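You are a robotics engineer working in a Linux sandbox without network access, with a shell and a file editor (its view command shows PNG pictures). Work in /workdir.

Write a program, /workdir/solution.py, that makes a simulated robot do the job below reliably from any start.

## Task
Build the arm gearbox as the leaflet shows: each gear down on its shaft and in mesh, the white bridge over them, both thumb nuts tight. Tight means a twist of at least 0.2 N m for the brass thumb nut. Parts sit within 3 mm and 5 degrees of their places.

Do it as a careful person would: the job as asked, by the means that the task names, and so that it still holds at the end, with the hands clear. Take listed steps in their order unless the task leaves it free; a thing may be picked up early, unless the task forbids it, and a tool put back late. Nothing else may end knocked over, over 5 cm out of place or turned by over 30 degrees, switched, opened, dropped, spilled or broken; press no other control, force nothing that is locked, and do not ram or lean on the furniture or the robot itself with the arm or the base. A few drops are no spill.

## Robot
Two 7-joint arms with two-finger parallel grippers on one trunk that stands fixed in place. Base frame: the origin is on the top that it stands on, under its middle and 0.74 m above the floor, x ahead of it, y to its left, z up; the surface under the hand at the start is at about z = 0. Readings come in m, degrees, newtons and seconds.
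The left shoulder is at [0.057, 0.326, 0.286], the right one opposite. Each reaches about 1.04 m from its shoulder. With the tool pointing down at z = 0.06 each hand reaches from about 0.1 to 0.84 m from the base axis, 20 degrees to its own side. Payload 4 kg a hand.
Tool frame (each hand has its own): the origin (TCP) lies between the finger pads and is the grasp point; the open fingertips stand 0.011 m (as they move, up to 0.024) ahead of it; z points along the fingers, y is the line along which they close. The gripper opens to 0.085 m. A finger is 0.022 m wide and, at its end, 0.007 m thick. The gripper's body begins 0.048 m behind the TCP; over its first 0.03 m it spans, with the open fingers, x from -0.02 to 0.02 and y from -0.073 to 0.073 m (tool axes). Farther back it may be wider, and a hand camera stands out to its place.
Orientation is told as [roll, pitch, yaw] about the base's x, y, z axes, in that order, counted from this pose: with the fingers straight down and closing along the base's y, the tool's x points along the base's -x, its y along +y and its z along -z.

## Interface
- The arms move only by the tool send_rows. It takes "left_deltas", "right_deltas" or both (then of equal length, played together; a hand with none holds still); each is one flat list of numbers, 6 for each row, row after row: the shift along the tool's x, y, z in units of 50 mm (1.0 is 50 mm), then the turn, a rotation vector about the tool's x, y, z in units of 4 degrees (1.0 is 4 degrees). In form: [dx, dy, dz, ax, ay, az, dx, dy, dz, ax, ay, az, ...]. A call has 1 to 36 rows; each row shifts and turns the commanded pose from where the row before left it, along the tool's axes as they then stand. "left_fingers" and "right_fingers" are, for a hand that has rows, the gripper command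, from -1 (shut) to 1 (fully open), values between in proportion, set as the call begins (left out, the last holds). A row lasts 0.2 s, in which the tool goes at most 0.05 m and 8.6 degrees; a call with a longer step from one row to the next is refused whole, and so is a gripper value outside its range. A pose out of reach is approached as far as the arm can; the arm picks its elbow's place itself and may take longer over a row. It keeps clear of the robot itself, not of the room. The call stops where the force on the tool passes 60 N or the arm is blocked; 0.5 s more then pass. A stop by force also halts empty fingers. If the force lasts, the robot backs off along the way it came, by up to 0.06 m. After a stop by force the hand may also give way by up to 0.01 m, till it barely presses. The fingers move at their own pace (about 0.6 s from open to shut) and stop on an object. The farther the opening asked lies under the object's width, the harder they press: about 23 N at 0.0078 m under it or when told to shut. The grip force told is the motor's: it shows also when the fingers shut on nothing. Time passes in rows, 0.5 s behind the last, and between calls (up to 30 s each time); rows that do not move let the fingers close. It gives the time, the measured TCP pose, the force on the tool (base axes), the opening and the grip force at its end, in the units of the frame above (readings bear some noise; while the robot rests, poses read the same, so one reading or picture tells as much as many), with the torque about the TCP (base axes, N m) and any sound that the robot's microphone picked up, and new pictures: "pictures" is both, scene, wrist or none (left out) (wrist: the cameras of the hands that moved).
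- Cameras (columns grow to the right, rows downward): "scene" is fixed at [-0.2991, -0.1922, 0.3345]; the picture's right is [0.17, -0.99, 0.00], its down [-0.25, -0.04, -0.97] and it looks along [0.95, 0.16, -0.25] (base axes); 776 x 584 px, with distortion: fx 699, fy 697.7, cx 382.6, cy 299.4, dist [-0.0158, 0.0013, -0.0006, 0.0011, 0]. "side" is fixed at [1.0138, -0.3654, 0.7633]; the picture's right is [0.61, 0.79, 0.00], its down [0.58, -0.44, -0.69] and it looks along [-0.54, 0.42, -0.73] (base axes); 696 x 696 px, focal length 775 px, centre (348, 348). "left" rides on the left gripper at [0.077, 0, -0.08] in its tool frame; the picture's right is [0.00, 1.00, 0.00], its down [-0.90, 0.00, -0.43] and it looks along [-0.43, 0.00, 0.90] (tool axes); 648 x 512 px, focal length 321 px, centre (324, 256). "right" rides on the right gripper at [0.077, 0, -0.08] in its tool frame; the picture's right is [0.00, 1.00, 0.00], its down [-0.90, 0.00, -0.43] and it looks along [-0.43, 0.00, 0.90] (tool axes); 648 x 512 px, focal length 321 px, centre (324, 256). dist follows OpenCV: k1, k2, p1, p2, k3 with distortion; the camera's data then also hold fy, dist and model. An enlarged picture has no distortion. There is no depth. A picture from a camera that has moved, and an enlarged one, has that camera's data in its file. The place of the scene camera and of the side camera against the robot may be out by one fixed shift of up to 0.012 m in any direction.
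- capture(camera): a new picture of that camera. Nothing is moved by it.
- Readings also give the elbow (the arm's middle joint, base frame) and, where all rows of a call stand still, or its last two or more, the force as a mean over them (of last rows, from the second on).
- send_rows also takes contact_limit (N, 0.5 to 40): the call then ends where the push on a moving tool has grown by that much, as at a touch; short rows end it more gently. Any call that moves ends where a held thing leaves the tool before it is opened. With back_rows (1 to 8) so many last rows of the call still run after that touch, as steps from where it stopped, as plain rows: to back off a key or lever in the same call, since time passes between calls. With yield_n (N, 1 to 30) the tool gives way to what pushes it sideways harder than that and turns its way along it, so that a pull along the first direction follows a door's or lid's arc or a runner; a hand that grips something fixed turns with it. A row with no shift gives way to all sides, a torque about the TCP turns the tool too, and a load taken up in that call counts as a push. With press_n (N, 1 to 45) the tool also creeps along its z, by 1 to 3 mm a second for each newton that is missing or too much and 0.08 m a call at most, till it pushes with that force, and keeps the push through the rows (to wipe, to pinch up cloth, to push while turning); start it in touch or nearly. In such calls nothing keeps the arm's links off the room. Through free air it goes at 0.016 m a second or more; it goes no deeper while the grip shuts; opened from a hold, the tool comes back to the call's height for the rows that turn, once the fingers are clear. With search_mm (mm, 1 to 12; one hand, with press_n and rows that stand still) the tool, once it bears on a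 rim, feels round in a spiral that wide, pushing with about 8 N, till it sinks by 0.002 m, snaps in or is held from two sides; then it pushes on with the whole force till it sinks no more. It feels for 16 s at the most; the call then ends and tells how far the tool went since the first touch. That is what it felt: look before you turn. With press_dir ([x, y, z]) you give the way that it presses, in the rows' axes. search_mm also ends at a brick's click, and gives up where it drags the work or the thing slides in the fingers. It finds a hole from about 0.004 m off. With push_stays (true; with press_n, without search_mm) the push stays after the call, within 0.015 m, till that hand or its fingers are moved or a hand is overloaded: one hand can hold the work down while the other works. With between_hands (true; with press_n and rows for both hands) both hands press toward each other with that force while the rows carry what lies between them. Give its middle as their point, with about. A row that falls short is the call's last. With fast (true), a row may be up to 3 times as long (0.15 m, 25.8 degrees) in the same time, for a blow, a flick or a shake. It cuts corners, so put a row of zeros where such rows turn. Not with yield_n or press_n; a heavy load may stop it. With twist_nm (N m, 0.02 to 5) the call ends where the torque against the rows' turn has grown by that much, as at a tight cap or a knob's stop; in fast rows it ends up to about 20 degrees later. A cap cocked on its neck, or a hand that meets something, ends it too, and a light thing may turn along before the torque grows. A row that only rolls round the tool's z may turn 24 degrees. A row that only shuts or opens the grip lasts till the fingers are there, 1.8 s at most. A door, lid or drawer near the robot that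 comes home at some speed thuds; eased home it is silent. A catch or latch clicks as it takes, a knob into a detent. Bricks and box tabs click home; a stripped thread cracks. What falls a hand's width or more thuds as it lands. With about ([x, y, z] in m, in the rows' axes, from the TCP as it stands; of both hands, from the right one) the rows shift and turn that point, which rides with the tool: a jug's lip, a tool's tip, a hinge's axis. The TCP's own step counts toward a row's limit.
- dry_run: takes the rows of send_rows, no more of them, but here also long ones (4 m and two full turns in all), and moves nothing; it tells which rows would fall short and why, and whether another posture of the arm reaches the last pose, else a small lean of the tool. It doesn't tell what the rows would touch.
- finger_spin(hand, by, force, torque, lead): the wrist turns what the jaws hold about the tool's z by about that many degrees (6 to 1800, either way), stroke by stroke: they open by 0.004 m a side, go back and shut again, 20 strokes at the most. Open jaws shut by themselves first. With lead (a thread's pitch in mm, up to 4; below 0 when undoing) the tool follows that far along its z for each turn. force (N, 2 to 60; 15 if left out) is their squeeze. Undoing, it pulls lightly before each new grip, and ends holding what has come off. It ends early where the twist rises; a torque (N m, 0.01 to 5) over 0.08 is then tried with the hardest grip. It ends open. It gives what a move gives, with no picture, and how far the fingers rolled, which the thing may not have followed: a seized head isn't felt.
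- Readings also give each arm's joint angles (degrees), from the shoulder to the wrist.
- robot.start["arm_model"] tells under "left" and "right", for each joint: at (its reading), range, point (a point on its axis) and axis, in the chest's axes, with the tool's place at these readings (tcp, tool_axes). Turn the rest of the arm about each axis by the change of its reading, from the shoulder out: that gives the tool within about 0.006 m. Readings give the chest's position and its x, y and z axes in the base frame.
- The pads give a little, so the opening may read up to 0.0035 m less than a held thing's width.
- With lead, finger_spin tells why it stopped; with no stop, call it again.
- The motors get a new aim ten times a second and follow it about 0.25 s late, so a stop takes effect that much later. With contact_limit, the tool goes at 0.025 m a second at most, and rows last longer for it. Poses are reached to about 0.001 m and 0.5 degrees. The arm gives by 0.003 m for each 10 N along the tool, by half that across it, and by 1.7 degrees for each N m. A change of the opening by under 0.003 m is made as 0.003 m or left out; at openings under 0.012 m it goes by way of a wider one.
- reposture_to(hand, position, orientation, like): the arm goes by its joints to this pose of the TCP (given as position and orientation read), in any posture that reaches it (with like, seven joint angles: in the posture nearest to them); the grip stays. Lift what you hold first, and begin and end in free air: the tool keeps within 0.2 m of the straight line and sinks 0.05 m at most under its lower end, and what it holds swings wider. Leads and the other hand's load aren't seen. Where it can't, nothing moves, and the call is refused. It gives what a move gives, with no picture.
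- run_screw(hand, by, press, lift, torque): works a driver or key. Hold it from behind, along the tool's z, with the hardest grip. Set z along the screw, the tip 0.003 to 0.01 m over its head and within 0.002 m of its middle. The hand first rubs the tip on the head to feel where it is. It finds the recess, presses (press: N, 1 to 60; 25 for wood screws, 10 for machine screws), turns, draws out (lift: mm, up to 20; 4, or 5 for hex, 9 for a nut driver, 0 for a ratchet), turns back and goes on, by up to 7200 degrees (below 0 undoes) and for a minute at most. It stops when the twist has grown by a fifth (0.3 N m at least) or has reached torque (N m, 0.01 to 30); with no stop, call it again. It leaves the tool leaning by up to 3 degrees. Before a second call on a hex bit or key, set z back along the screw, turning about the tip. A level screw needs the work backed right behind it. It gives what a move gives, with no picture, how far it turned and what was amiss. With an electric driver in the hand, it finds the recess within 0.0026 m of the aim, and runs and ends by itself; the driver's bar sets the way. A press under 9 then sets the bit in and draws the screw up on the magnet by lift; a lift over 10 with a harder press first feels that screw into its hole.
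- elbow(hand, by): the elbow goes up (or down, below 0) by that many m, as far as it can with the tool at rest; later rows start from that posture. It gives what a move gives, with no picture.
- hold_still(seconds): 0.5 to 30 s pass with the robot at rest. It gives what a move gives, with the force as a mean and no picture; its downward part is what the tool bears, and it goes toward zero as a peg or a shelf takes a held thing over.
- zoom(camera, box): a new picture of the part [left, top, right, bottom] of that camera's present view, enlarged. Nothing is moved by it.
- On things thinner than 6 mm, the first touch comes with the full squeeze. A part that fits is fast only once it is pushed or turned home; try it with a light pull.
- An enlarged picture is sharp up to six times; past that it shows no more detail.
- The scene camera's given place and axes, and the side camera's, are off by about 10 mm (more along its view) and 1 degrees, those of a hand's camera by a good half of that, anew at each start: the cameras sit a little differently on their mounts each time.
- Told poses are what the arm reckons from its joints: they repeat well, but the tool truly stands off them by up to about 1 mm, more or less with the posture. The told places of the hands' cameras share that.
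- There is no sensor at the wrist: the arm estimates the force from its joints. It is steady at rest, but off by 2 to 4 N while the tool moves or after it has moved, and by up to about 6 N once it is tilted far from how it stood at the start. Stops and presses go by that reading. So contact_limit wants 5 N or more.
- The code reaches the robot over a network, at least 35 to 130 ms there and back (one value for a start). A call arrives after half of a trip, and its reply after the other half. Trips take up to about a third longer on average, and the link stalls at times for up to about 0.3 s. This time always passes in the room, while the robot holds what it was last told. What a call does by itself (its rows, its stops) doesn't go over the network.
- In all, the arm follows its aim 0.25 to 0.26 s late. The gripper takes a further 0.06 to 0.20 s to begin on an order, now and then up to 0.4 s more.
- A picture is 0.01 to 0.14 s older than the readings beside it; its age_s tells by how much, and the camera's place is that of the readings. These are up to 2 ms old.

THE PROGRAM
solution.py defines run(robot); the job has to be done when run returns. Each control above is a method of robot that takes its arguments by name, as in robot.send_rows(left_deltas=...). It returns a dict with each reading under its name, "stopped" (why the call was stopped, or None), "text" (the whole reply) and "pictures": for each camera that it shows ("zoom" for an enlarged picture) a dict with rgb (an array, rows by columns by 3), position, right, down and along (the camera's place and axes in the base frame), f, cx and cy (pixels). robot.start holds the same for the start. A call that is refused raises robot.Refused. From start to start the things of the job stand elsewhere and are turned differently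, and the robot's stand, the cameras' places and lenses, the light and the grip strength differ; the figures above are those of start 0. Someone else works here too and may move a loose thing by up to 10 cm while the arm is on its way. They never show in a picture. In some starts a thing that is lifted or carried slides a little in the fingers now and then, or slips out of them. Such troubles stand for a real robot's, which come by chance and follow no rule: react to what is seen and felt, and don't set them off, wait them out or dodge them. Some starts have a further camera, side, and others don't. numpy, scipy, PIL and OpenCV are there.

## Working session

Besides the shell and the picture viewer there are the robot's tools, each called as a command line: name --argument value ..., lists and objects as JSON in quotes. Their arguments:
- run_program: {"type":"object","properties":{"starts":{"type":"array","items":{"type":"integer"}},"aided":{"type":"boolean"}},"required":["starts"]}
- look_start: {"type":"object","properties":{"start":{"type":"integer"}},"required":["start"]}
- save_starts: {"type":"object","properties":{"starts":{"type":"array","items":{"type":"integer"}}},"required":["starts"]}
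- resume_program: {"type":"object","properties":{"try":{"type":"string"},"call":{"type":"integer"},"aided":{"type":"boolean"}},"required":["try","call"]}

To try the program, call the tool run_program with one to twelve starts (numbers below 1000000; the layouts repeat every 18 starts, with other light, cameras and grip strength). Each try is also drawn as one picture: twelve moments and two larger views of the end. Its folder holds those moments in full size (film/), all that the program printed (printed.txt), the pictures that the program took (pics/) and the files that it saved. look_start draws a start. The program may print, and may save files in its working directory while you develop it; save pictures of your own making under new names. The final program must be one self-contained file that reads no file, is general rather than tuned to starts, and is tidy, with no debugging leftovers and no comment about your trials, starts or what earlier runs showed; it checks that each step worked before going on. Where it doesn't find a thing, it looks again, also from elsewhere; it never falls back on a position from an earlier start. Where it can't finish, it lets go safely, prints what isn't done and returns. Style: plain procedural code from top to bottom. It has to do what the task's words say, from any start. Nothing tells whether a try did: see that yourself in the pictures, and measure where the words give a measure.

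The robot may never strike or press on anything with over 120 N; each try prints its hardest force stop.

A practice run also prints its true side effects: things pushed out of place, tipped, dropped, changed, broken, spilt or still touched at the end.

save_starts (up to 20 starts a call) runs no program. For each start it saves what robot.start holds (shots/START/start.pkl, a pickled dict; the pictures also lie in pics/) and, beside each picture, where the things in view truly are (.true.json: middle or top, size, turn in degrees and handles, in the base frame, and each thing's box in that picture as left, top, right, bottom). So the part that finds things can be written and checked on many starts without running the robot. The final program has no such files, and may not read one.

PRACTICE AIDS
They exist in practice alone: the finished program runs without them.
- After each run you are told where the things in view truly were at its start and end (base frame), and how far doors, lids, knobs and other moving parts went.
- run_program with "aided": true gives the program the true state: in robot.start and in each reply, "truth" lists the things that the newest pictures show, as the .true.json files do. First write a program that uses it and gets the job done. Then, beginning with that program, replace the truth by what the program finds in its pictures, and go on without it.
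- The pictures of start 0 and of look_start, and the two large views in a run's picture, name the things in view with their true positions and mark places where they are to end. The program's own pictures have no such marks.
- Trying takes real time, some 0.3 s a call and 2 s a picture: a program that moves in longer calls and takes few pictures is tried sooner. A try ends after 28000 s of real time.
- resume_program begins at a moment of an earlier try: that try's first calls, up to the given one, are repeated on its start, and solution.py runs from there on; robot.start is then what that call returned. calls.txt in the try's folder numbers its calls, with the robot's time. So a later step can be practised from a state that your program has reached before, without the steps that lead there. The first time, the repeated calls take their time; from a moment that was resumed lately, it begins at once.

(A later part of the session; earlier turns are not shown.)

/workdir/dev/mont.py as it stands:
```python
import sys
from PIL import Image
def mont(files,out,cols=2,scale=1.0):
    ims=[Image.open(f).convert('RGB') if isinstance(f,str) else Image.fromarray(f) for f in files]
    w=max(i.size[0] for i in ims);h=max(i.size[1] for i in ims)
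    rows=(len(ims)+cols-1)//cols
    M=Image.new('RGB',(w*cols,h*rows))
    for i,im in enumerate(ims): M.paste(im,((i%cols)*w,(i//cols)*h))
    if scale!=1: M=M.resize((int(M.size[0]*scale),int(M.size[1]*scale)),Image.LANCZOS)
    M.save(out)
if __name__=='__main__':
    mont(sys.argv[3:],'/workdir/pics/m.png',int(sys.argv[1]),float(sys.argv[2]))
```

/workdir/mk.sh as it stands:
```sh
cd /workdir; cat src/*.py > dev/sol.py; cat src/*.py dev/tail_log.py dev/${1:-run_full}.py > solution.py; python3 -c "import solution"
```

```bash
cd /workdir && cat src/e_grasp.py
```

```text
# ---------------------------------------------------------------- picking up and setting down

def lean_limit(part):
    """How much a part may lean in the fingers and still be fitted."""
    return 35 if part is BRIDGE else 15


def upright_pitch(held):
    """The tool's pitch at which a part so held stands upright."""
    return angle_about(-held[1][:, 2], Z, Y)


def backed(tool, distance):
    return shifted(tool, -distance * tool[1][:, 2])


def approach(tool):
    """The poses on the way to a grasp: one at the height of travel and one just short of it."""
    return overhead(backed(tool, 0.1)), backed(tool, 0.04)


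def ways_to_hold(job, part, pose):
    """Every way to take the part, the easiest first, as (cost, hand, the tool with its tips at the hold, hold)."""
    options = []
    axes = pose[1] if part is BRIDGE else turn(Z, heading_of(pose[1][:, 2] + 1e-6 * job.board[1][:, 0])) @ turn(
        Y, angle_between(pose[1][:, 2], Z))
    spins, offsets = ((0, 180), (0, -0.034, 0.034, -0.07, 0.07)) if part is BRIDGE else (range(0, 360, 15), (0,))
    pitches = [0, 180] + [s * pitch for pitch in (6, 12, 18, 24, *range(30, 171, 10)) for s in (-1, 1)]
    for hand, hold, spin, offset, pitch in product(job.hands, part.holds, spins, offsets, pitches):
        tool_axes = axes @ camera_toward(spin, pitch)
        by_hub = len(part.holds) > 1 and hold is part.holds[0]
        if tool_axes[2, 2] > -0.45 or abs(tool_axes[2, 1]) > 0.45 or (by_hub or part is BRIDGE) and abs(pitch) > 30:
            continue
        tool = backed((out_of(pose, [offset, 0, hold[0]]), tool_axes), fingertip(hold[1]))
        cost = (max(strain(job, hand, tool), strain(job, hand, approach(tool)[0])) + abs(pitch) / 40
                + angle_between(tool_axes[:, 2], -Z) / 100 + 15 * abs(offset) + (hand != job.working) / 2)
        if hold is not part.holds[0] or abs(pitch) > lean_limit(part):
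            cost += 3 + abs(pitch - np.clip(pitch, *SET_DOWN_PITCH)) / 20
        if cost < np.inf:
            options.append((cost, hand, tool, hold))
    return sorted(options, key=lambda option: option[0])


def plan_grasp(job, part, pose):
    """The best way to take the part: the hand, the tool's pose, the width and the opening. What stands around
    is modelled generously, so the fingers may feel their way a little into it where there is no other way."""
    solids = {hand: obstacles(job, hand) for hand in job.hands}
    best = (np.inf,)
    for cost, hand, tool, hold in ways_to_hold(job, part, pose):
        if cost > best[0]:
            break
        floor = ground(job)
        if len(part.holds) > 1 and hold is part.holds[0]:
            floor.append(cylinder(pose, 0, 0.03, 0, 0.008))
        for depth, spare in product((0.0055, 0.0045, 0.003, 0.0015, 0), (0.02, 0.01)):
            deep = backed(tool, -depth)
            fingers, body = hand_points(hold[1] + spare)
            fingers = np.r_[fingers, hand_points(hold[1])[0]]
            total = cost + 200 * (0.0055 - depth) + 30 * (0.02 - spare)
            if total > best[0] or room_at(deep, fingers, floor) < 0.0009 or room_at(deep, body, floor) < 0.008:
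                continue
            room = min(min(room_at(t, fingers, solids[hand]), room_at(t, body, solids[hand]) - 0.005)
                       for t in (deep, *approach(deep)))
            total += 200 * max(0, 0.01 - room) + (room < 0.001) * (6 - 500 * room)
            if room > -0.012 and total < best[0]:
                best = (total, hand, deep, hold[1], hold[1] + spare)
    if best[0] == np.inf:
        raise Trouble(f"no hand can take the {part.name} where it lies")
    return best[1:]


def holding(job, hand):
    return job.now[hand + "_grip_force"] > 8 and gap_of(job, hand) > 0.0075


def still_there(job, hand, part, pose):
    """The part's pose as it is seen just before the fingers."""
    doubt = [0.004, 0.004, 0.0001, 0.001, 0.001, 0.03 if part is BRIDGE else 0.0001]
    now, score = best_fit([look_at(job, hand, part, pose)], part, [pose], doubt)
    print(f"{part.name} before the fingers: off by {(1000 * (now[0] - pose[0])).round(1)} mm ({score:.2f})")
    if score < 0.55 or np.linalg.norm(now[0] - pose[0]) > 0.006:
        raise Trouble(f"the {part.name} is not where it was seen")
    return now


def pick_up(job, part, pose, rough):
    """Takes the part from where it lies. From here on job.held tells how it sits in the fingers."""
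    hand, tool, width, opening = plan_grasp(job, part, pose)
    high, close = approach(tool)
    travel(job, hand, high)
    move(job, hand, close, opening)
    if part is not BRIDGE:
        pose = (pose[0], pose[1] @ turn(Z, angle_about(pose[1][:, 1], tool[1][:, 1], pose[1][:, 2])))
    held = chain(inverse(tool), pose)
    if not rough:
        tool = chain(still_there(job, hand, part, pose), inverse(held))
    feel(job, hand, tool)
    if into(tool, job.aim[hand][0])[2] < -0.003:
        raise Trouble(f"the fingers met something on the way to the {part.name}")
    set_fingers(job, hand, 0)
    if not holding(job, hand) or not rough and abs(gap_of(job, hand) - width) > 0.005:
        set_fingers(job, hand, opening)
        raise Trouble(f"the fingers missed the {part.name}")
    job.part, job.held, job.tries = part, held, 0
    raised = shifted(job.aim[hand], 0.025 * Z)
    move(job, hand, raised, step=0.013)
    droop = size_of(part)[1] * abs(pose[1][2, 0])
    move(job, hand, shifted(approach(raised)[0], droop * Z))


def sits_well(job, hand):
    """Looks how the part sits in the fingers now, for it may have slid, and tells whether it can be fitted so."""
    part = job.part
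    view = look_at(job, hand, part, chain(measured(job, hand), job.held), 0.01)
    if not holding(job, hand):
        raise Trouble(f"the {part.name} has slipped out")
    slides = product((0, -0.004, 0.004), [0], (0, 0.004)) if part is BRIDGE else [(0, 0, 0)]
    doubt = [0.004, 0.0003, 0.004, 0.02, 0.1, 0.01 if part is BRIDGE else 0.0001]
    pose, score = best_fit([view], part, [chain(view.tool, shifted(job.held, slide)) for slide in slides], doubt)
    held = chain(inverse(view.tool), pose)
    print(f"{job.part.name} in the fingers: slid {(1000 * (held[0] - job.held[0])).round(1)} mm,",
          f"turned {Rotation.from_matrix(held[1] @ job.held[1].T).as_rotvec(degrees=True).round(1)} ({score:.2f})")
    if score < 0.5:
        return False
    job.held = held
    return angle_between(held[1][:, 2], -Z) < lean_limit(part) and abs(gap_of(job, hand) - part.holds[0][1]) < 0.004


def plan_set_down(job, hand):
    """The tool's pose that stands the held part on a free place of the board, as nearly upright as can be."""
    part, held = job.part, job.held
    solids, floor = obstacles(job, hand), ground(job)
    fingers, body = hand_points(gap_of(job, hand) + 0.012)
    shape = lattice(part_solid(part, held), 0.012)
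    places = out_of(job.board, [[x, y, BOARD_TOP] for x in np.arange(-0.3, 0.31, 0.03) for y in np.arange(-0.1, 0.11, 0.025)])
    room = np.min([distance_to(solid, places + 0.01 * Z) for solid in solids], 0)
    costs = 40 * np.maximum(0, 0.075 - room) + np.linalg.norm(places - job.aim[hand][0], axis=1)
    costs += [min(strain(job, other, (place + 0.03 * Z, camera_toward(heading_of(place - job.arms[other].shoulder))))
                  for other in job.hands) for place in places]
    upright = upright_pitch(held)
    on_edge = upright - np.copysign(90, upright)
    pitches = [*np.clip(upright, *SET_DOWN_PITCH) * np.linspace(1, 0, 9), np.clip(on_edge, *SET_DOWN_PITCH)]
    # A bridge that is held by its faces is set down aslant, so that it falls flat.
    roll = 35 if part is BRIDGE and gap_of(job, hand) < 0.015 else 0
    best = (np.inf, None)
    for i in np.argsort(costs)[:25]:
        for heading, pitch in product(range(0, 360, 30), pitches):
            axes = camera_toward(heading, pitch) @ turn(held[1][:, 0], roll)
            pose = chain((np.zeros(3), axes), held)
            lowest = pose[0][2] - extent(part.rings, pose[1], -Z).max()
            tool = at_height((places[i] - out_of(pose, size_of(part)[0]), axes), places[i][2] - lowest)
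            tool = shifted(tool, max(0, -room_at(tool, fingers, floor)) * Z)
            topples_back = abs(pitch - upright) > 70 and pitch != on_edge
            cost = (costs[i] + abs(pitch - upright) / 12 + 4 * topples_back
                    + max(strain(job, hand, tool), strain(job, hand, approach(tool)[0])))
            if cost < best[0] and room_at(tool, body, floor) > 0.008 and all(
                    room_at(t, np.r_[fingers, body, shape], solids) > 0.01 for t in (tool, *approach(tool))):
                best = (cost, tool)
    if best[1] is None:
        raise Trouble(f"there is no free place for the {part.name}")
    return best[1]


def let_go(job, hand):
    job.part = None
    set_fingers(job, hand, gap_of(job, hand) + 0.012)
    follow(job, hand, way_to(job, hand, backed(job.aim[hand], 0.04), 0.014))
    job.aim[hand] = measured(job, hand)


def set_down(job, hand):
    """Puts the held part on a place that a look from above has shown to be free."""
    tool = plan_set_down(job, hand)
    for _ in range(3):
        place = tool[0]
        travel(job, hand, approach(tool)[0])
        look_around(job, hand)
        tool = plan_set_down(job, hand)
        if np.linalg.norm(tool[0] - place) < 0.07:
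            break
    travel(job, hand, approach(tool)[0])
    move(job, hand, shifted(tool, 0.04 * Z))
    feel(job, hand, shifted(tool, -0.002 * Z), step=0.003)
    job.loose.append((job.part, chain(job.aim[hand], job.held)))
    let_go(job, hand)
```

```bash
cd /workdir && cat src/f_build.py
```

```text
# ---------------------------------------------------------------- building

def tool_for(job, hand, step, height):
    """The tool's pose that holds the part upright at this height over its seat. The fingers stand across
    the frame, or for a nut so that the wrist has a long way to turn."""
    spins = range(0, 360, 15) if step.part is NUT else (0, 180)
    tools = [chain(chain(seat_of(job, step), (height * Z, turn(Z, spin))), inverse(job.held)) for spin in spins]
    twist = -75 * SIDE[hand] if step.part is NUT else posture(job, hand, job.aim[hand])[6]
    return min(tools, key=lambda tool: strain(job, hand, tool) + abs(posture(job, hand, tool)[6] - twist) / 60)


def held_over_seat(job, hand, step):
    """How high the held part is over its seat."""
    if not holding(job, hand):
        raise Trouble(f"the {step.part.name} has slipped out")
    print(f"{step.part.name} held at {(1000 * into(seat_of(job, step), out_of(measured(job, hand), job.held[0]))).round(1)}")
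    return into(seat_of(job, step), out_of(measured(job, hand), job.held[0]))[2]


def track_frame(job, hand, built):
    """Looks where the frame is now, for it stands loose on the board. A second view has to confirm a shift."""
    pitch = upright_pitch(job.held) if job.part else 0
    for offset, reach in 2 * (([0.04, 0, 0.12], 0.012), ([0.02, 0.04, 0.13], 0.03), ([0.03, -0.03, 0.22], 0.105)):
        turns = [camera_toward(heading_of(side * job.frame[1][:, 1]), pitch) for side in (-1, 1)]
        tools = [overhead((job.frame[0] + PLATE_TOP * Z - axes @ offset, axes)) for axes in turns]
        travel(job, hand, min(tools, key=lambda tool: strain(job, hand, tool)))
        view = look(job, hand, out_of(job.frame, AROUND_FRAME) if reach < 0.02 else None)
        view.screens += held_solids(job, view.tool)
        _, frame, share = max((fit_frame([view], built, job.mount[hand], job.frame, within) for within in (0, reach)),
                              key=lambda fit: fit[2])
        print(f"frame moved {(1000 * into(job.frame, frame[0])).round(1)} mm,",
              f"{Rotation.from_matrix(job.frame[1].T @ frame[1]).as_rotvec(degrees=True)[2]:.1f} ({share:.2f})")
        if share > 0.42:
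            shift, job.frame = frame[0] - job.frame[0], frame
            if np.linalg.norm(shift) < 0.002:
                return
    raise Trouble("the frame is not to be seen")


def is_on(job, hand, step):
    """Whether the held part is on its shaft or studs: it has sunk past the tip, or it resists a light pull,
    as a nut does that has caught the first thread."""
    if held_over_seat(job, hand, step) < step.tip - (0.0012 if step.part is NUT else 0.003):
        return True
    settle(job)
    here = job.aim[hand]
    caught = feel(job, hand, shifted(here, 0.012 * Z), 7, 0.001)
    feel(job, hand, here, step=0.002)
    return caught


def slip_on(job, hand, step):
    """Brings the held part over its shaft or studs and lowers it. If it lands on the tip, it is pushed,
    and then it feels around for the hole."""
    track_frame(job, hand, job.built)
    travel(job, hand, tool_for(job, hand, step, step.tip + 0.025))
    if not sits_well(job, hand):
        raise Trouble(f"the {step.part.name} has slid in the fingers")
    step.begun = True
    move(job, hand, tool_for(job, hand, step, step.tip + 0.012), step=0.008)
    feel(job, hand, tool_for(job, hand, step, -0.002), step=0.002)
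    if held_over_seat(job, hand, step) > step.tip - 0.0012:
        press(job, hand, [job.aim[hand]] * 5, 7)
    if not is_on(job, hand, step):
        press(job, hand, [job.aim[hand]] * 2, 7, search_mm=3)
        if not is_on(job, hand, step):
            raise Trouble(f"the {step.part.name} did not go on")
    job.part = None


def twirl(job, hand, angles):
    """Turns the held part about its own axis through these angles, under a light push."""
    pose = chain(job.aim[hand], job.held)
    press(job, hand, [chain((pose[0], turn(Z, angle) @ pose[1]), inverse(job.held)) for angle in angles], 6)


def push_home(job, hand, step):
    """Turns a gear to and fro until its teeth drop between its neighbour's. The bridge is only wiggled."""
    for degrees in (0, 0.4, 0.8) if step.part is BRIDGE else (9, 16, 24):
        if held_over_seat(job, hand, step) > 0.002:
            twirl(job, hand, degrees * np.sin(np.linspace(0, 2 * np.pi, 21)))


def spin_down(job, hand):
    """Spins the nut between the fingers for some turns, or until it stands firm."""
    job.now = job.robot.finger_spin(hand=hand, by=900, force=15, torque=TIGHT, lead=1000 * THREAD_PITCH)
    job.aim[hand] = measured(job, hand)


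def square_grip(part):
    """How a part sits in the fingers when it is taken squarely from above."""
    height, width = part.holds[0]
    return (fingertip(width) + height - 0.0055) * Z, DOWN


def look_over(job, hand, step):
    """The part's pose as it is seen from over its seat, or None if it is not there."""
    part, job.held = step.part, square_grip(step.part)
    track_frame(job, hand, job.built + [step])
    travel(job, hand, tool_for(job, hand, step, step.tip + 0.03))
    seat = seat_of(job, step)
    view = look_at(job, hand, part, shifted(seat, 0.004 * Z))
    heights = np.arange(0, 0.018, 0.004) if part is BRIDGE else (0, 0.007)
    doubt = [0.0003, 0.0003, 0.005, 0.003, 0.03 if part is BRIDGE else 0.003, 0.003]
    pose, score = best_fit([view], part, [shifted(seat, height * Z) for height in heights], doubt)
    print(f"{step.part.name} inspected: {(1000 * into(seat, pose[0])).round(1)} mm ({score:.2f})")
    return pose if score > 0.5 and height_over_seat(job, step, pose) is not None else None


def height_over_seat(job, step, pose):
    """How far a part at this pose still has to sink, or None if it is not on its shaft or studs."""
    seat, points = seat_of(job, step), np.array(step.part.rings)[:, :3]
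    if pose[1][:, 0] @ seat[1][:, 0] < 0:
        pose = (pose[0], pose[1] @ turn(Z, 180))
    off = into(seat, out_of(pose, points)) - points
    return off[:, 2].max() if np.abs(off[:, :2]).max() < 0.003 and off[:, 2].max() > -0.005 else None


def take_in_place(job, hand, step, height):
    width, job.held = step.part.holds[0][1], square_grip(step.part)
    travel(job, hand, tool_for(job, hand, step, step.tip + 0.03))
    move(job, hand, tool_for(job, hand, step, height + 0.02), width + 0.014, step=0.01)
    feel(job, hand, tool_for(job, hand, step, height))
    set_fingers(job, hand, 0)
    if not holding(job, hand) or abs(gap_of(job, hand) - width) > 0.004:
        raise Trouble(f"the fingers missed the {step.part.name}")


def put_on(job, hand, step):
    """Fits the held part. One that lay askew, has slid or will not go on is stood up, to be taken anew."""
    job.tries += 1
    if job.tries > 2 or not sits_well(job, hand):
        set_down(job, hand)
        return
    slip_on(job, hand, step)
    if step.part is NUT:
        twirl(job, hand, np.linspace(0, -150, 21))
    else:
        push_home(job, hand, step)
    let_go(job, hand)


def advance(job, step):
    """Does the next thing that the part needs, and tells whether it was seen on its seat."""
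    if job.part:
        put_on(job, job.working, step)
        return False
    begun, step.begun = step.begun, False
    pose = begun and look_over(job, job.working, step) or find(job, step.part, seat_of(job, step)[0])
    rough = pose is None and step.part is BRIDGE
    if rough:
        pose = find_fallen_bridge(job)
    if pose is None:
        raise Impasse(f"the {step.part.name} is not to be seen")
    height = height_over_seat(job, step, pose)
    step.begun = height is not None
    if height is None:
        pick_up(job, step.part, pose, rough)
    elif height > 0.0025:
        take_in_place(job, job.working, step, height)
        if step.part is NUT:
            spin_down(job, job.working)
        else:
            push_home(job, job.working, step)
        let_go(job, job.working)
    return height is not None and height <= 0.0025


def wrench(job, hand):
    """Turns the nut on by a short stroke with the hardest grip, and gives its twist. The torque reading
    has an offset, so the twist is taken as the part of it that goes when the fingers open."""
    set_fingers(job, hand, 0)
    place, axes = job.aim[hand]
    follow(job, hand, [(place, turn(Z, -angle) @ axes) for angle in (4, 8, 11)])
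    loaded = job.now[hand + "_wrist_torque"][2]
    set_fingers(job, hand, gap_of(job, hand) + 0.008)
    return loaded - job.now[hand + "_wrist_torque"][2]


def tighten(job, step):
    """Spins a nut onto its seat and wrenches it well past the twist asked for; tells whether that was measured."""
    hand, twists = job.working, []
    track_frame(job, hand, job.built)
    take_in_place(job, hand, step, 0.001)
    spin_down(job, hand)
    let_go(job, hand)
    track_frame(job, hand, job.built)
    take_in_place(job, hand, step, 0)
    while len(twists) < 16 and sum(twist > 1.5 * TIGHT for twist in twists) < 2:
        twists.append(wrench(job, hand))
    let_go(job, hand)
    print(f"The thumb nut has taken a twist of {max(twists):.2f} N m.")
    print("twists", np.round(twists, 2).tolist())
    return max(twists) > 1.1 * TIGHT


def recover(job):
    """After a mishap: frees the fingers unless they still carry the part, lifts the hand and looks around."""
    hand = job.working
    settle(job)
    job.aim[hand] = measured(job, hand)
    if job.part is None or not holding(job, hand):
        job.part = None
        if job.now[hand + "_grip_force"] > 3:
            set_fingers(job, hand, max(0.03, gap_of(job, hand) + 0.012))
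    rise(job, hand)
    if job.part is None:
        set_fingers(job, hand, OPEN)
        look_around(job, hand)


def persist(job, action, subject, rounds):
    """Repeats the action until it tells of success, and tells whether it did."""
    mishap = False
    for _ in range(rounds):
        try:
            if mishap and job.working:
                recover(job)
            mishap = False
            if action(job, subject):
                return True
        except (Trouble, job.robot.Refused) as trouble:
            print("TROUBLE", trouble)
            mishap = True
    return False


def steps():
    gears = [(part, *SHAFTS[part.name]) for part in (PINION, BLUE, YELLOW, GREEN)]
    rest = [(BRIDGE, 0, POST_TOP, STUD_TOP)] + [(NUT, x, POST_TOP + 0.009, STUD_TOP) for x in POSTS]
    return [SimpleNamespace(part=part, seat=shifted(ORIGIN, [x, 0, height]), tip=tip - height, begun=False)
            for part, x, height, tip in gears + rest]


def work(job):
    get_ready(job)
    for hand in job.hands:
        calibrate(job, hand)
    survey(job, ALONG_BOARD)
    for step in steps():
        if not persist(job, advance, step, 25):
            raise Impasse(f"the {step.part.name} could not be fitted")
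        job.built.append(step)
        print(f"The {step.part.name} is in place.")
    firm = [persist(job, tighten, step, 4) for step in 2 * job.built[-2:]]
    if not all(firm[2:]):
        raise Impasse("a thumb nut still turns")


def withdraw(job, hand):
    """Sets down what the hand still carries and takes it out of the way."""
    recover(job)
    if job.part:
        set_down(job, hand)
    park(job, hand)
    return True


def run(robot):
    job = new_job(robot)
    try:
        work(job)
        print("The gearbox is built and both thumb nuts are tight.")
    except (Trouble, Impasse, robot.Refused) as trouble:
        missing = [f"fitting the {step.part.name}" for step in steps()[len(job.built):]]
        print(f"Not finished, because {trouble}. Not done: {', '.join([*missing, 'tightening the thumb nuts'])}.")
    if job.working and not persist(job, withdraw, job.working, 3):
        print("The hand could not be parked.")
```

```bash
cd /workdir && sed -n 336,395p src/a_base.py && sed -n 1,72p src/b_see.py
```

```text
        raise Trouble(f"the {hand} hand did not get there ({job.now['stopped']})")


def cross(job, hand, goal):
    """A long move, made by the joints in short legs: rows would let the elbow swing out toward the walls."""
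    begin, arm = job.aim[hand], job.arms[hand]
    first, last = (posture(job, hand, pose)[6] for pose in (begin, goal))
    count = int(np.linalg.norm(goal[0] - begin[0]) / 0.17) + 1
    for t in np.arange(1, count) / count:
        place = begin[0] + t * (goal[0] - begin[0])
        axes = turn_by(t * swing(begin[1][:, 2], goal[1][:, 2])) @ begin[1]
        outward = (place - arm.hand * axes[:, 2] - arm.shoulder) * [1, 1, 0]
        place += unit(outward) * max(0, 0.25 - np.linalg.norm(outward))
        twist = first + t * (last - first) - posture(job, hand, (place, axes))[6]
        take_posture(job, hand, (place, axes @ turn(Z, SIDE[hand] * twist)))
    take_posture(job, hand, goal)


def rise(job, hand):
    if job.aim[hand][0][2] < TRAVEL_Z - 0.01:
        move(job, hand, overhead(job.aim[hand]))


def travel(job, hand, goal):
    """Up, across above everything on the board, and down to the goal. The other hand is parked first."""
    if job.working not in (None, hand):
        park(job, job.working)
    job.working = hand
    rise(job, hand)
    if job.part is None and gap_of(job, hand) < OPEN - 0.01:
        set_fingers(job, hand, OPEN)
    above = overhead(goal)
    if np.linalg.norm(above[0] - job.aim[hand][0]) > 0.002 or not np.allclose(above[1], job.aim[hand][1], atol=0.02):
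        try:
            cross(job, hand, above)
        except job.robot.Refused:
            job.refused[hand].append(posture(job, hand, above))
            raise
    if goal[0][2] < TRAVEL_Z:
        move(job, hand, goal)


def parking(hand):
    return np.array([0.3, 0.4 * SIDE[hand], 0.31]), camera_toward(0)


def park(job, hand):
    travel(job, hand, parking(hand))
    job.working = None


def fold(job, hand):
    """Folds the arm up over its own base, with the elbow low and the wrist bent the way it is."""
    folded = np.array([0.15, 0.33 * SIDE[hand], 0.27]), camera_toward(25 * SIDE[hand])
    joints = posture(job, hand, folded)
    if job.now[hand + "_joint angles"][5] < 0:
        joints[4:] = np.copysign(170, job.now[hand + "_joint angles"][4]), -joints[5], wrap(joints[6] + 180)
    take_posture(job, hand, folded, joints)


# ---------------------------------------------------------------- pictures

def view_of(picture, eye=None, gains=1):
    """A picture with its camera; the eye's axes are the picture's right, its down and the way it looks."""
    told = (np.array(picture["position"]), np.c_[picture["right"], picture["down"], picture["along"]])
    rgb = cv2.GaussianBlur((picture["rgb"] * gains).astype(np.float32), (0, 0), 0.9)
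    return SimpleNamespace(rgb=rgb, eye=eye or told, f=picture["f"], size=np.array(rgb.shape[1::-1]),
                           centre=np.array([picture["cx"], picture["cy"]]) - 0.5, screens=[])


def pixels_of(view, points, eye=None):
    local = into(eye or view.eye, points)
    return view.centre + view.f * local[..., :2] / np.maximum(local[..., 2:], 1e-3)


def rays_of(view, pixels):
    flat = (np.asarray(pixels) - view.centre) / view.f
    return unit(np.concatenate([flat, np.ones_like(flat[..., :1])], -1) @ view.eye[1].T)


def in_picture(view, pixels, border=2):
    return ((pixels >= border) & (pixels <= view.size - 1 - border)).all(-1)


def sample(image, pixels):
    """The image's values at a two-dimensional array of pixels."""
    pixels = pixels.astype(np.float32)
    if pixels.size == 0:
        return np.zeros(pixels.shape[:2] + image.shape[2:])
    return cv2.remap(image, pixels[..., 0], pixels[..., 1], cv2.INTER_CUBIC, borderMode=cv2.BORDER_REPLICATE)


def ball(centre, radius):
    return centre + radius * np.r_[np.eye(3), -np.eye(3)]


def look(job, hand, points=None):
    """A picture by the hand's camera, enlarged to the points if there are any."""
    settle(job)
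    tool = measured(job, hand)
    eye = chain(tool, job.mount.get(hand, CAMERA_MOUNT))
    if points is None:
        picture = job.robot.capture(camera=hand)["pictures"][hand]
    else:
        lens = job.lens[hand]
        pixels = np.clip(pixels_of(lens, points, eye), 0, lens.size)
        half = lens.size * np.clip((np.ptp(pixels, axis=0) / lens.size).max(), 1 / 6, 1) / 2
        middle = np.clip((pixels.min(0) + pixels.max(0)) / 2, half, lens.size - half)
        corners = [int(round(v)) for v in (*(middle - half), *(middle + half))]
        picture = job.robot.zoom(camera=hand, box=corners)["pictures"]["zoom"]
    view = view_of(picture, eye, job.gains.get(hand, 1))
    view.tool, view.screens = tool, finger_boxes(tool, gap_of(job, hand))
    return view


def opened(mask, size):
    """The mask without what is thinner than this."""
    return cv2.morphologyEx(mask.astype(np.uint8), cv2.MORPH_OPEN, np.ones((size, size), np.uint8))


def colour_mask(view, colour):
    r, g, b = np.moveaxis(view.rgb + 3, 2, 0)
    if colour == "blue":
        return (b > 1.45 * g) & (b > 2.1 * r)
    if colour == "green":
        return (g > 1.5 * r) & (g > 1.22 * b)
    if colour == "orange":
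        plain = (r > np.where(r > 225, 1.3, 1.45) * g) & (r > 1.8 * b)
        glaring = (r > 1.2 * g) & (r > 1.2 * b) & (r - g > 1.5 * (g - b)) & (r > 50)
        return plain | (opened(glaring & ~plain, 5) > 0)
    if colour == "yellow":
        return (g > np.where(g > 215, 1.35, 1.75) * b) & (r > 0.9 * g) & (r < 1.45 * g)
```

```bash
cd /workdir && cat dev/tail_log.py dev/run_drop.py dev/run_full.py dev/ed.py; ls dev; for s in 41 64 46 14; do echo "=== $s"; wc -l runs/038_start$s/printed.txt; done
```

```text
# ======== development only
import pickle as _pickle, time as _time
_LOG = []
class _Spy:
    def __init__(self, robot):
        self._r = robot; self.start = robot.start; self.Refused = robot.Refused; self.now = robot.start; self.n = 0
    def __getattr__(self, name):
        f = getattr(self._r, name)
        def call(**kw):
            r = f(**kw); self.n += 1
            if 'clock' in r: self.now = r
            if name in ('capture', 'zoom'):
                pic = dict(list(r['pictures'].values())[0])
                pic['rgb'] = cv2.imencode('.jpg', pic['rgb'], [cv2.IMWRITE_JPEG_QUALITY, 97, cv2.IMWRITE_JPEG_SAMPLING_FACTOR, cv2.IMWRITE_JPEG_SAMPLING_FACTOR_444])[1]
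                _LOG.append(dict(n=self.n, tag=_TAG[0], cam=kw['camera'], pic=pic, truth=r.get('truth'), now={k: v for k, v in self.now.items() if k not in ('pictures', 'text', 'arm_model', 'truth')}))
            elif name != 'hold_still':
                h = kw.get('hand') or ('left' if 'left_deltas' in kw else 'right')
                extra = [l[:200] for l in r['text'].split('\n') if not l.startswith(('clock', 'left', 'right', 'chest'))]
                opts = {k: v for k, v in kw.items() if not k.endswith('deltas') and k not in ('hand', 'like', 'position', 'orientation')}
                _TRACE.append(f"#{self.n} p{len(_LOG)} t={r['clock']} {name} {h} {opts} at {r[h + '_position']} {r[h + '_orientation']} F{r[h + '_force']} T{r[h + '_wrist_torque']} gap {r[h + '_finger_gap']} {r[h + '_grip_force']} q{np.round(r[h + '_joint angles']).astype(int).tolist()} {extra or ''}")
            return r
        return call
_TAG = ['']; _TRACE = []
_print = print
def print(*a):
    if str(a[0]).startswith(('TROUBLE', 'Not fin', 'The hand', 'The gearbox')): _print(f'[{_JOB[0].robot.n}]', *a)
    _TRACE.append(f'>> p{len(_LOG)} ' + ' '.join(str(x) for x in a))
def _save(job=None):
    state = job and {k: v for k, v in vars(job).items() if k not in ('robot', 'now', 'lens')}
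    _pickle.dump(dict(log=_LOG, job=state), open('log.pkl', 'wb'))
    open('trace.txt', 'w').write('\n'.join(_TRACE) + '\n')
_run, _new_job, _JOB = run, new_job, [None]
def new_job(robot):
    _JOB[0] = _new_job(robot); return _JOB[0]
def _tagged(name):
    f = globals()[name]
    def g(*a, **k):
        old = _TAG[0]; _TAG[0] = name
        try: return f(*a, **k)
        finally: _TAG[0] = old
    globals()[name] = g
for _n in ('calibrate', 'look_around', 'examine', 'pick_up', 'sits_well', 'look_over', 'track_frame'): _tagged(_n)
_best_fit = best_fit
def best_fit(views, part, guesses, doubt):
    r = _best_fit(views, part, guesses, doubt)
    if guesses: _LOG[-1].setdefault('fits', []).append(dict(part=part.name, guess=guesses[0], guesses=guesses, doubt=doubt, pose=r[0], score=r[1], views=len(views)))
    return r
_look = look
def look(job, hand, points=None):
    v = _look(job, hand, points)
    _LOG[-1]['state'] = dict(frame=job.frame, built=len(job.built), part=job.part and job.part.name, held=job.held, loose=[(p.name, q) for p, q in job.loose])
    return v
def run(robot):
    try: _run(_Spy(robot))
    except Exception as e:
        import traceback; _TRACE.append(traceback.format_exc()); _print('CRASH', repr(e), [f.name for f in traceback.extract_tb(e.__traceback__)][2:])
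    finally: _save(_JOB[0]); import resource; _print('rss', resource.getrusage(0).ru_maxrss // 1000)
_put_on, _advance = put_on, advance
_RNG = []; _DROPS = {}; _K = {'pinion': 1, 'blue gear': 0, 'yellow gear': 0, 'green gear': 1, 'bridge': 2}; _LAST = [0]
def _drop(job, hand, step):
    if not _RNG: _RNG.append(np.random.default_rng(int(abs(job.mount[hand][0][1]) * 1e8)))
    rng = _RNG[0]
    while True:
        kind = 'flip' if step.part is YELLOW else rng.choice(['frame', 'flip', 'edge'], p=[.5, .3, .2])
        uv = dict(frame=[rng.uniform(-.13, .13), rng.uniform(-.09, .03)], flip=[rng.choice([-1, 1]) * rng.uniform(.15, .3), rng.uniform(-.1, .1)], edge=[rng.uniform(-.2, .2), rng.uniform(.14, .19)])[kind]
        pitch = rng.uniform(45, 70) if kind == 'flip' and step.part is not BRIDGE else rng.uniform(-10, 10)
        pose = (out_of(job.board, [*uv, .19]), camera_toward(rng.uniform(0, 360), pitch))
        if strain(job, hand, pose) < 1.5 and room_at(pose, np.concatenate(hand_points(OPEN)), obstacles(job, hand)) > .02: break
    travel(job, hand, pose)
    set_fingers(job, hand, .06); settle(job)
    raise Trouble(f'== DROP {step.part.name} {kind} {np.round(uv, 2)}')
def put_on(job, hand, step):
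    n = _DROPS.setdefault(id(step), 0)
    if n < _K.get(step.part.name, 2 if step.part is NUT else 1) and sits_well(job, hand):
        _DROPS[id(step)] += 1; _drop(job, hand, step)
    _put_on(job, hand, step)
def spin_down(job, hand): return True
def tighten(job, step): return True
_height = height_over_seat
def height_over_seat(job, step, pose):
    h = _height(job, step, pose)
    if h is not None and step.part is NUT and h > .0025: step.seat = shifted(step.seat, h * Z); return 0
    return h
_seen = {}
_print0 = _print
def _print(*a):
    k = ' '.join(map(str, a[1:])); _seen[k] = _seen.get(k, 0) + 1
    if _seen[k] < 3: _print0(a[0], k.replace('TROUBLE ', '').replace('; the commanded pose is now the measured one', '')[:170])
_run, _new_job, _JOB = run, new_job, [None]
def new_job(robot):
    _JOB[0] = _new_job(robot); return _JOB[0]
def _tagged(name):
    f = globals()[name]
    def g(*a, **k):
        old = _TAG[0]; _TAG[0] = name
        try: return f(*a, **k)
        finally: _TAG[0] = old
    globals()[name] = g
for _n in ('calibrate', 'look_around', 'examine', 'pick_up', 'sits_well', 'look_over', 'track_frame'): _tagged(_n)
_best_fit = best_fit
def best_fit(views, part, guesses, doubt):
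    r = _best_fit(views, part, guesses, doubt)
    if guesses: _LOG[-1].setdefault('fits', []).append(dict(part=part.name, guess=guesses[0], guesses=guesses, doubt=doubt, pose=r[0], score=r[1], views=len(views)))
    return r
_look = look
def look(job, hand, points=None):
    v = _look(job, hand, points)
    _LOG[-1]['state'] = dict(frame=job.frame, built=len(job.built), part=job.part and job.part.name, held=job.held, loose=[(p.name, q) for p, q in job.loose])
    return v
def run(robot):
    try: _run(_Spy(robot))
    except Exception as e:
        import traceback; _TRACE.append(traceback.format_exc()); _print('CRASH', repr(e), [f.name for f in traceback.extract_tb(e.__traceback__)][2:])
    finally: _save(_JOB[0])
def sub(path, pairs):
    path='/workdir/'+path
    s=open(path).read()
    for a,b in pairs:
        assert s.count(a)==1,(path,a,s.count(a))
        s=s.replace(a,b)
    open(path,'w').write(s)
def put(path, name, text):
    """replace the top-level function name by text"""
    import re
    path='/workdir/'+path
    s=open(path).read()
    m=re.search(r'^def '+name+r'\(.*?(?=\n\n\n|\Z)',s,re.S|re.M);assert m,name
    s=s[:m.start()]+text.strip('\n')+s[m.end():] if text else s[:m.start()]+s[m.end()+3:]
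    open(path,'w').write(s if s.endswith('\n') else s+'\n')
cal0.py
e1.py
e2.py
e3.py
e4.py
e5.py
e6.py
e7.py
ed.py
fits.py
geo0.py
lib0.py
lib1.py
lib2.py
logs.py
mk_resume.py
mont.py
run_collect.py
run_drop.py
run_full.py
run_stow.py
run_x.py
sheet.py
slips.py
sol.py
src_v1
src_v2
src_v3
stats.py
story.py
t_board.py
t_board2.py
t_board3.py
t_br.py
t_cal.py
t_cal2.py
t_carve.py
t_col.py
t_dims.py
t_dims2.py
t_fit.py
t_grasp.py
t_leaf.py
t_leaf2.py
t_leaf3.py
t_leaf4.py
t_map.py
t_plan.py
t_q.py
t_refit.py
t_sd.py
t_sight.py
t_spot.py
t_stow.py
t_swivel.py
t_track.py
tail_log.py
torq.py
tr.py
truth.py
x_bridge.py
x_tight.py
=== 41
13 runs/038_start41/printed.txt
=== 64
12 runs/038_start64/printed.txt
=== 46
5 runs/038_start46/printed.txt
=== 14
10 runs/038_start14/printed.txt
```

```bash
cd /workdir && sh mk.sh; for s in 41 64 46 14; do echo "=== $s"; cat runs/038_start$s/printed.txt; ls runs/038_start$s | head; done; cat dev/tr.py dev/sheet.py dev/logs.py
```

```text
=== 41
[59] == DROP pinion frame [-0.1   0.03]
[209] the right hand did not get there (stopped (right hand): the held thing left the tool)
[272] the right hand did not get there (stopped in row 2 (right hand): the held thing left the tool)
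[301] == DROP bridge frame [ 0.07 -0.  ]
[546] the right hand did not get there (stopped in row 4 (right hand): the held thing left the tool)
[574] == DROP bridge frame [-0.01  0.02]
[855] == DROP thumb nut edge [-0.19  0.16]
[884] == DROP thumb nut frame [ 0.1  -0.04]
[1084] the right hand did not get there (stopped (right hand): the held thing left the tool)
[1201] the thumb nut is not where it was seen
[1220] the thumb nut is not where it was seen
[1724] Not finished, because the thumb nut could not be fitted. Not done: fitting the thumb nut, tightening the thumb nuts.
rss 908
calls.txt
film
film.png
log.pkl
pics
printed.txt
solution.py
trace.txt
=== 64
[52] the fingers missed the pinion
[81] == DROP pinion frame [ 0.04 -0.05]
[102] the right hand did not get there (the hand fell short)
[247] == DROP green gear edge [-0.19  0.16]
[329] == DROP bridge frame [-0.09 -0.08]
[356] == DROP bridge frame [-0.08 -0.05]
[640] == DROP thumb nut edge [-0.06  0.15]
[704] == DROP thumb nut frame [ 0.07 -0.07]
[722] the thumb nut is not where it was seen
[741] the thumb nut is not where it was seen
[1305] Not finished, because the thumb nut could not be fitted. Not done: fitting the thumb nut, tightening the thumb nuts.
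rss 982
calls.txt
film
film.png
log.pkl
pics
printed.txt
solution.py
trace.txt
=== 46
[59] == DROP pinion frame [-0.08 -0.05]
[213] == DROP green gear frame [-0.12 -0.01]
[281] == DROP bridge frame [0.05 0.03]
[300] the fingers met something on the way to the bridge
[320] the fingers met something on the way to the bridge
calls.txt
film
film.png
pics
printed.txt
solution.py
=== 14
[81] == DROP pinion frame [0. 0.]
[275] the right hand did not get there (stopped (right hand): the held thing left the tool)
[348] == DROP green gear edge [0.05 0.16]
[439] == DROP bridge frame [ 0.12 -0.07]
[458] the fingers met something on the way to the bridge
[473] no hand can take the bridge where it lies
[533] no hand can take the bridge where it lies
[552] the fingers met something on the way to the bridge
[928] Not finished, because the bridge could not be fitted. Not done: fitting the bridge, fitting the thumb nut, fitting the thumb nut, tightening the thumb nuts.
rss 1847
calls.txt
film
film.png
log.pkl
pics
printed.txt
solution.py
trace.txt
import sys,re
# compact trace viewer: tr.py run from to
L=open(f'/workdir/runs/{sys.argv[1]}/trace.txt').read().split('\n')
a,b=int(sys.argv[2]),int(sys.argv[3]);n=0
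for l in L:
    m=re.match(r'#(\d+)',l)
    if m:n=int(m.group(1))
    if a<=n<=b:
        l=l.replace('send_rows','rows').replace('reposture_to','REP').replace(', ',',').replace("'",'').replace(' {} ',' ')
        if len(sys.argv)<5: l=re.sub(r' q\[[^\]]*\]','',l)
        print(l[:420])
import sys,glob,cv2,numpy as np
# sheet.py run from to [every] [width] [cols]
a=sys.argv;F=sorted((int(f.split('/')[-1].split('_')[0]),f) for f in glob.glob(f'/workdir/runs/{a[1]}/pics/*.png'))
F=[f for f in F if int(a[2])<=f[0]<=int(a[3])][::int(a[4]) if len(a)>4 else 1];w=int(a[5]) if len(a)>5 else 320;n=int(a[6]) if len(a)>6 else 4
ims=[cv2.putText(cv2.resize(cv2.imread(f),(w,w*512//648),interpolation=cv2.INTER_AREA),str(i),(4,18),0,.6,(0,0,255),2) for i,f in F]
ims+=[0*ims[0]]*(-len(ims)%n)
cv2.imwrite('/workdir/pics/m.png',np.vstack([np.hstack(ims[i:i+n]) for i in range(0,len(ims),n)]));print(len(F))
import pickle,glob
from sol import *
from mont import mont
np.set_printoptions(suppress=True)
def load(run):
    d=pickle.load(open(f'/workdir/runs/{run}/log.pkl','rb'))
    job=SimpleNamespace(**d['job']);out=[]
    for l in d['log']:
        out.append(l)
    if not getattr(job,'gains',None):
        job.gains={}
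        for h in job.frame: job.gains[h]=white_balance([view(job,l) for l in out if l['tag']=='calib' and l['cam']==h],job.frame[h])
    return job,out
def raw(l): return cv2.imdecode(l['pic']['rgb'],1)
def view(job,l):
    job.now=l['now'];h=l['cam'];tool=measured(job,h)
    v=view_of(dict(l['pic'],rgb=raw(l)),chain(tool,job.mount.get(h,CAMERA_MOUNT)),job.gains.get(h,1))
    v.tool,v.screens=tool,finger_boxes(tool,gap_of(job,h));v.tag=l['tag'];v.truth=l['truth'];v.hand=h
    return v
def runs(prefix): return sorted(d.split('/')[-1] for d in glob.glob(f'/workdir/runs/{prefix}*'))
def dots(im,v,P,c=(255,0,0),r=1):
    for u in pixels_of(v,P).reshape(-1,2):
        if abs(u).max()<3000: cv2.circle(im,(int(u[0]*8),int(u[1]*8)),int(8*r),c,-1,cv2.LINE_AA,3)

KIND={'motor pinion':PINION,'blue double gear':BLUE,'yellow double gear':YELLOW,'output gear':GREEN,'shaft bridge':BRIDGE,'brass thumb nut':NUT}
def draw(v,part,pose,crop=True,size=320):
    im=v.rgb.clip(0,255).astype(np.uint8).copy();m=colour_mask(v,part.colour).astype(np.uint8)
    im[(m-cv2.erode(m,np.ones((3,3),np.uint8)))>0]=(255,0,255)
    dots(im,v,out_of(pose,np.concatenate([circle_edge(*r,30)[:,:3] for r in part.rings])),(0,255,255),1.2)
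    dots(im,v,out_of(pose,np.concatenate([circle_edge(*r,20)[:,:3] for r in part.rims if r[2]>.008])),(255,0,0),1.2)
    if not crop: return im
    mid,rad=size_of(part);c=pixels_of(v,out_of(pose,mid));s=1.25*rad/abs(pixel_size(v,pose[0]));k=size/2/s
    return cv2.warpAffine(im,np.array([[k,0,size/2-k*c[0]],[0,k,size/2-k*c[1]]]),(size,size),flags=cv2.INTER_AREA)
```

```bash
cd /workdir && grep '^>>' runs/038_start41/trace.txt | tail -22; echo; grep '^>>' runs/038_start64/trace.txt | tail -22
```

```text
>> p419 thumb nut at [ 0.7133 -0.1101  0.0311], tilted 91 (0.74)
>> p420 thumb nut before the fingers: off by [ 0.5 -0.  -8.1] mm (0.88)
>> p420 TROUBLE the thumb nut is not where it was seen
>> p425 thumb nut at [ 0.7133 -0.1101  0.0312], tilted 91 (0.73)
>> p426 thumb nut before the fingers: off by [ 0.5 -0.  -8.4] mm (0.92)
>> p426 TROUBLE the thumb nut is not where it was seen
>> p431 thumb nut at [ 0.7118 -0.1077  0.03  ], tilted 111 (0.61)
>> p432 thumb nut before the fingers: off by [-0.1  1.1  2.8] mm (0.62)
>> p433 thumb nut in the fingers: slid [-2.2  0.1  9.5] mm, turned [-0.2 19.9  0.4] (0.93)
>> p434 thumb nut in the fingers: slid [-0.5 -0.   0.7] mm, turned [-0.   0.4  0. ] (0.91)
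>> p434 TROUBLE the right hand did not get there (stopped (right hand): the held thing left the tool; the commanded pose is now the measured one)
>> p442 thumb nut at [ 0.7079 -0.2323  0.014 ], tilted 180 (0.97)
>> p443 thumb nut before the fingers: off by [ 0.4 -0.   0.1] mm (0.76)
>> p444 thumb nut in the fingers: slid [-0.1  0.1  0. ] mm, turned [ 0.1 -0.4 -0. ] (0.82)
>> p445 thumb nut in the fingers: slid [-0. -0.  0.] mm, turned [ 0.  -0.1 -0. ] (0.81)
>> p445 TROUBLE the right hand did not get there (stopped (right hand): the held thing left the tool; the commanded pose is now the measured one)
>> p450 thumb nut at [ 0.7022 -0.1719  0.0142], tilted 180 (0.97)
>> p451 thumb nut before the fingers: off by [ 0.5 -0.1 -0. ] mm (0.95)
>> p452 thumb nut in the fingers: slid [0.4 0.1 0.6] mm, turned [ 0.1 -0.2 -0. ] (0.94)
>> p453 thumb nut in the fingers: slid [-0.  0.  0.] mm, turned [ 0.1  0.1 -0. ] (0.94)
>> p453 TROUBLE the right hand did not get there (stopped (right hand): the held thing left the tool; the commanded pose is now the measured one)
>> p453 Not finished, because the thumb nut could not be fitted. Not done: fitting the thumb nut, tightening the thumb nuts.

>> p292 thumb nut before the fingers: off by [0.  0.3 0. ] mm (0.91)
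>> p293 thumb nut in the fingers: slid [0.2 0.1 0.8] mm, turned [ 0.  -0.4 -0. ] (0.94)
>> p294 thumb nut in the fingers: slid [ 0.  0. -0.] mm, turned [-0.  0.  0.] (0.94)
>> p299 thumb nut at [0.5984 0.1    0.0234], tilted 180 (0.97)
>> p300 thumb nut before the fingers: off by [-0.2  0.4  0. ] mm (0.92)
>> p301 thumb nut in the fingers: slid [-0.2  0.1 -0.7] mm, turned [ 0.4 -0.5 -0.1] (0.94)
>> p302 thumb nut in the fingers: slid [ 0.   0.  -0.1] mm, turned [-0. -0.  0.] (0.94)
>> p307 thumb nut at [0.6006 0.0996 0.0234], tilted 180 (0.97)
>> p308 thumb nut before the fingers: off by [0.3 0.3 0.1] mm (0.95)
>> p309 thumb nut in the fingers: slid [ 0.5  0.1 -0.6] mm, turned [ 0.2 -0.2 -0. ] (0.94)
>> p310 thumb nut in the fingers: slid [-0.  0.  0.] mm, turned [ 0. -0. -0.] (0.94)
>> p315 thumb nut at [0.5991 0.1001 0.0232], tilted 180 (0.97)
>> p316 thumb nut before the fingers: off by [0.3 0.2 0.1] mm (0.94)
>> p317 thumb nut in the fingers: slid [-0.2  0.1 -0.8] mm, turned [ 0.5 -0.3 -0.1] (0.94)
>> p318 thumb nut in the fingers: slid [-0.1  0.   0.1] mm, turned [-0.1 -0.   0. ] (0.94)
>> p323 thumb nut at [0.5992 0.1002 0.0231], tilted 180 (0.97)
>> p324 thumb nut before the fingers: off by [0.6 0.3 0.1] mm (0.92)
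>> p325 thumb nut in the fingers: slid [ 0.2  0.1 -1.1] mm, turned [-0.1 -0.3  0. ] (0.94)
>> p326 thumb nut in the fingers: slid [-0.1 -0.   0.1] mm, turned [-0.1 -0.1  0. ] (0.94)
>> p331 thumb nut at [0.5984 0.0988 0.0232], tilted 180 (0.97)
>> p332 thumb nut before the fingers: off by [0.4 0.  0.1] mm (0.91)
>> p332 Not finished, because the thumb nut could not be fitted. Not done: fitting the thumb nut, tightening the thumb nuts.
```

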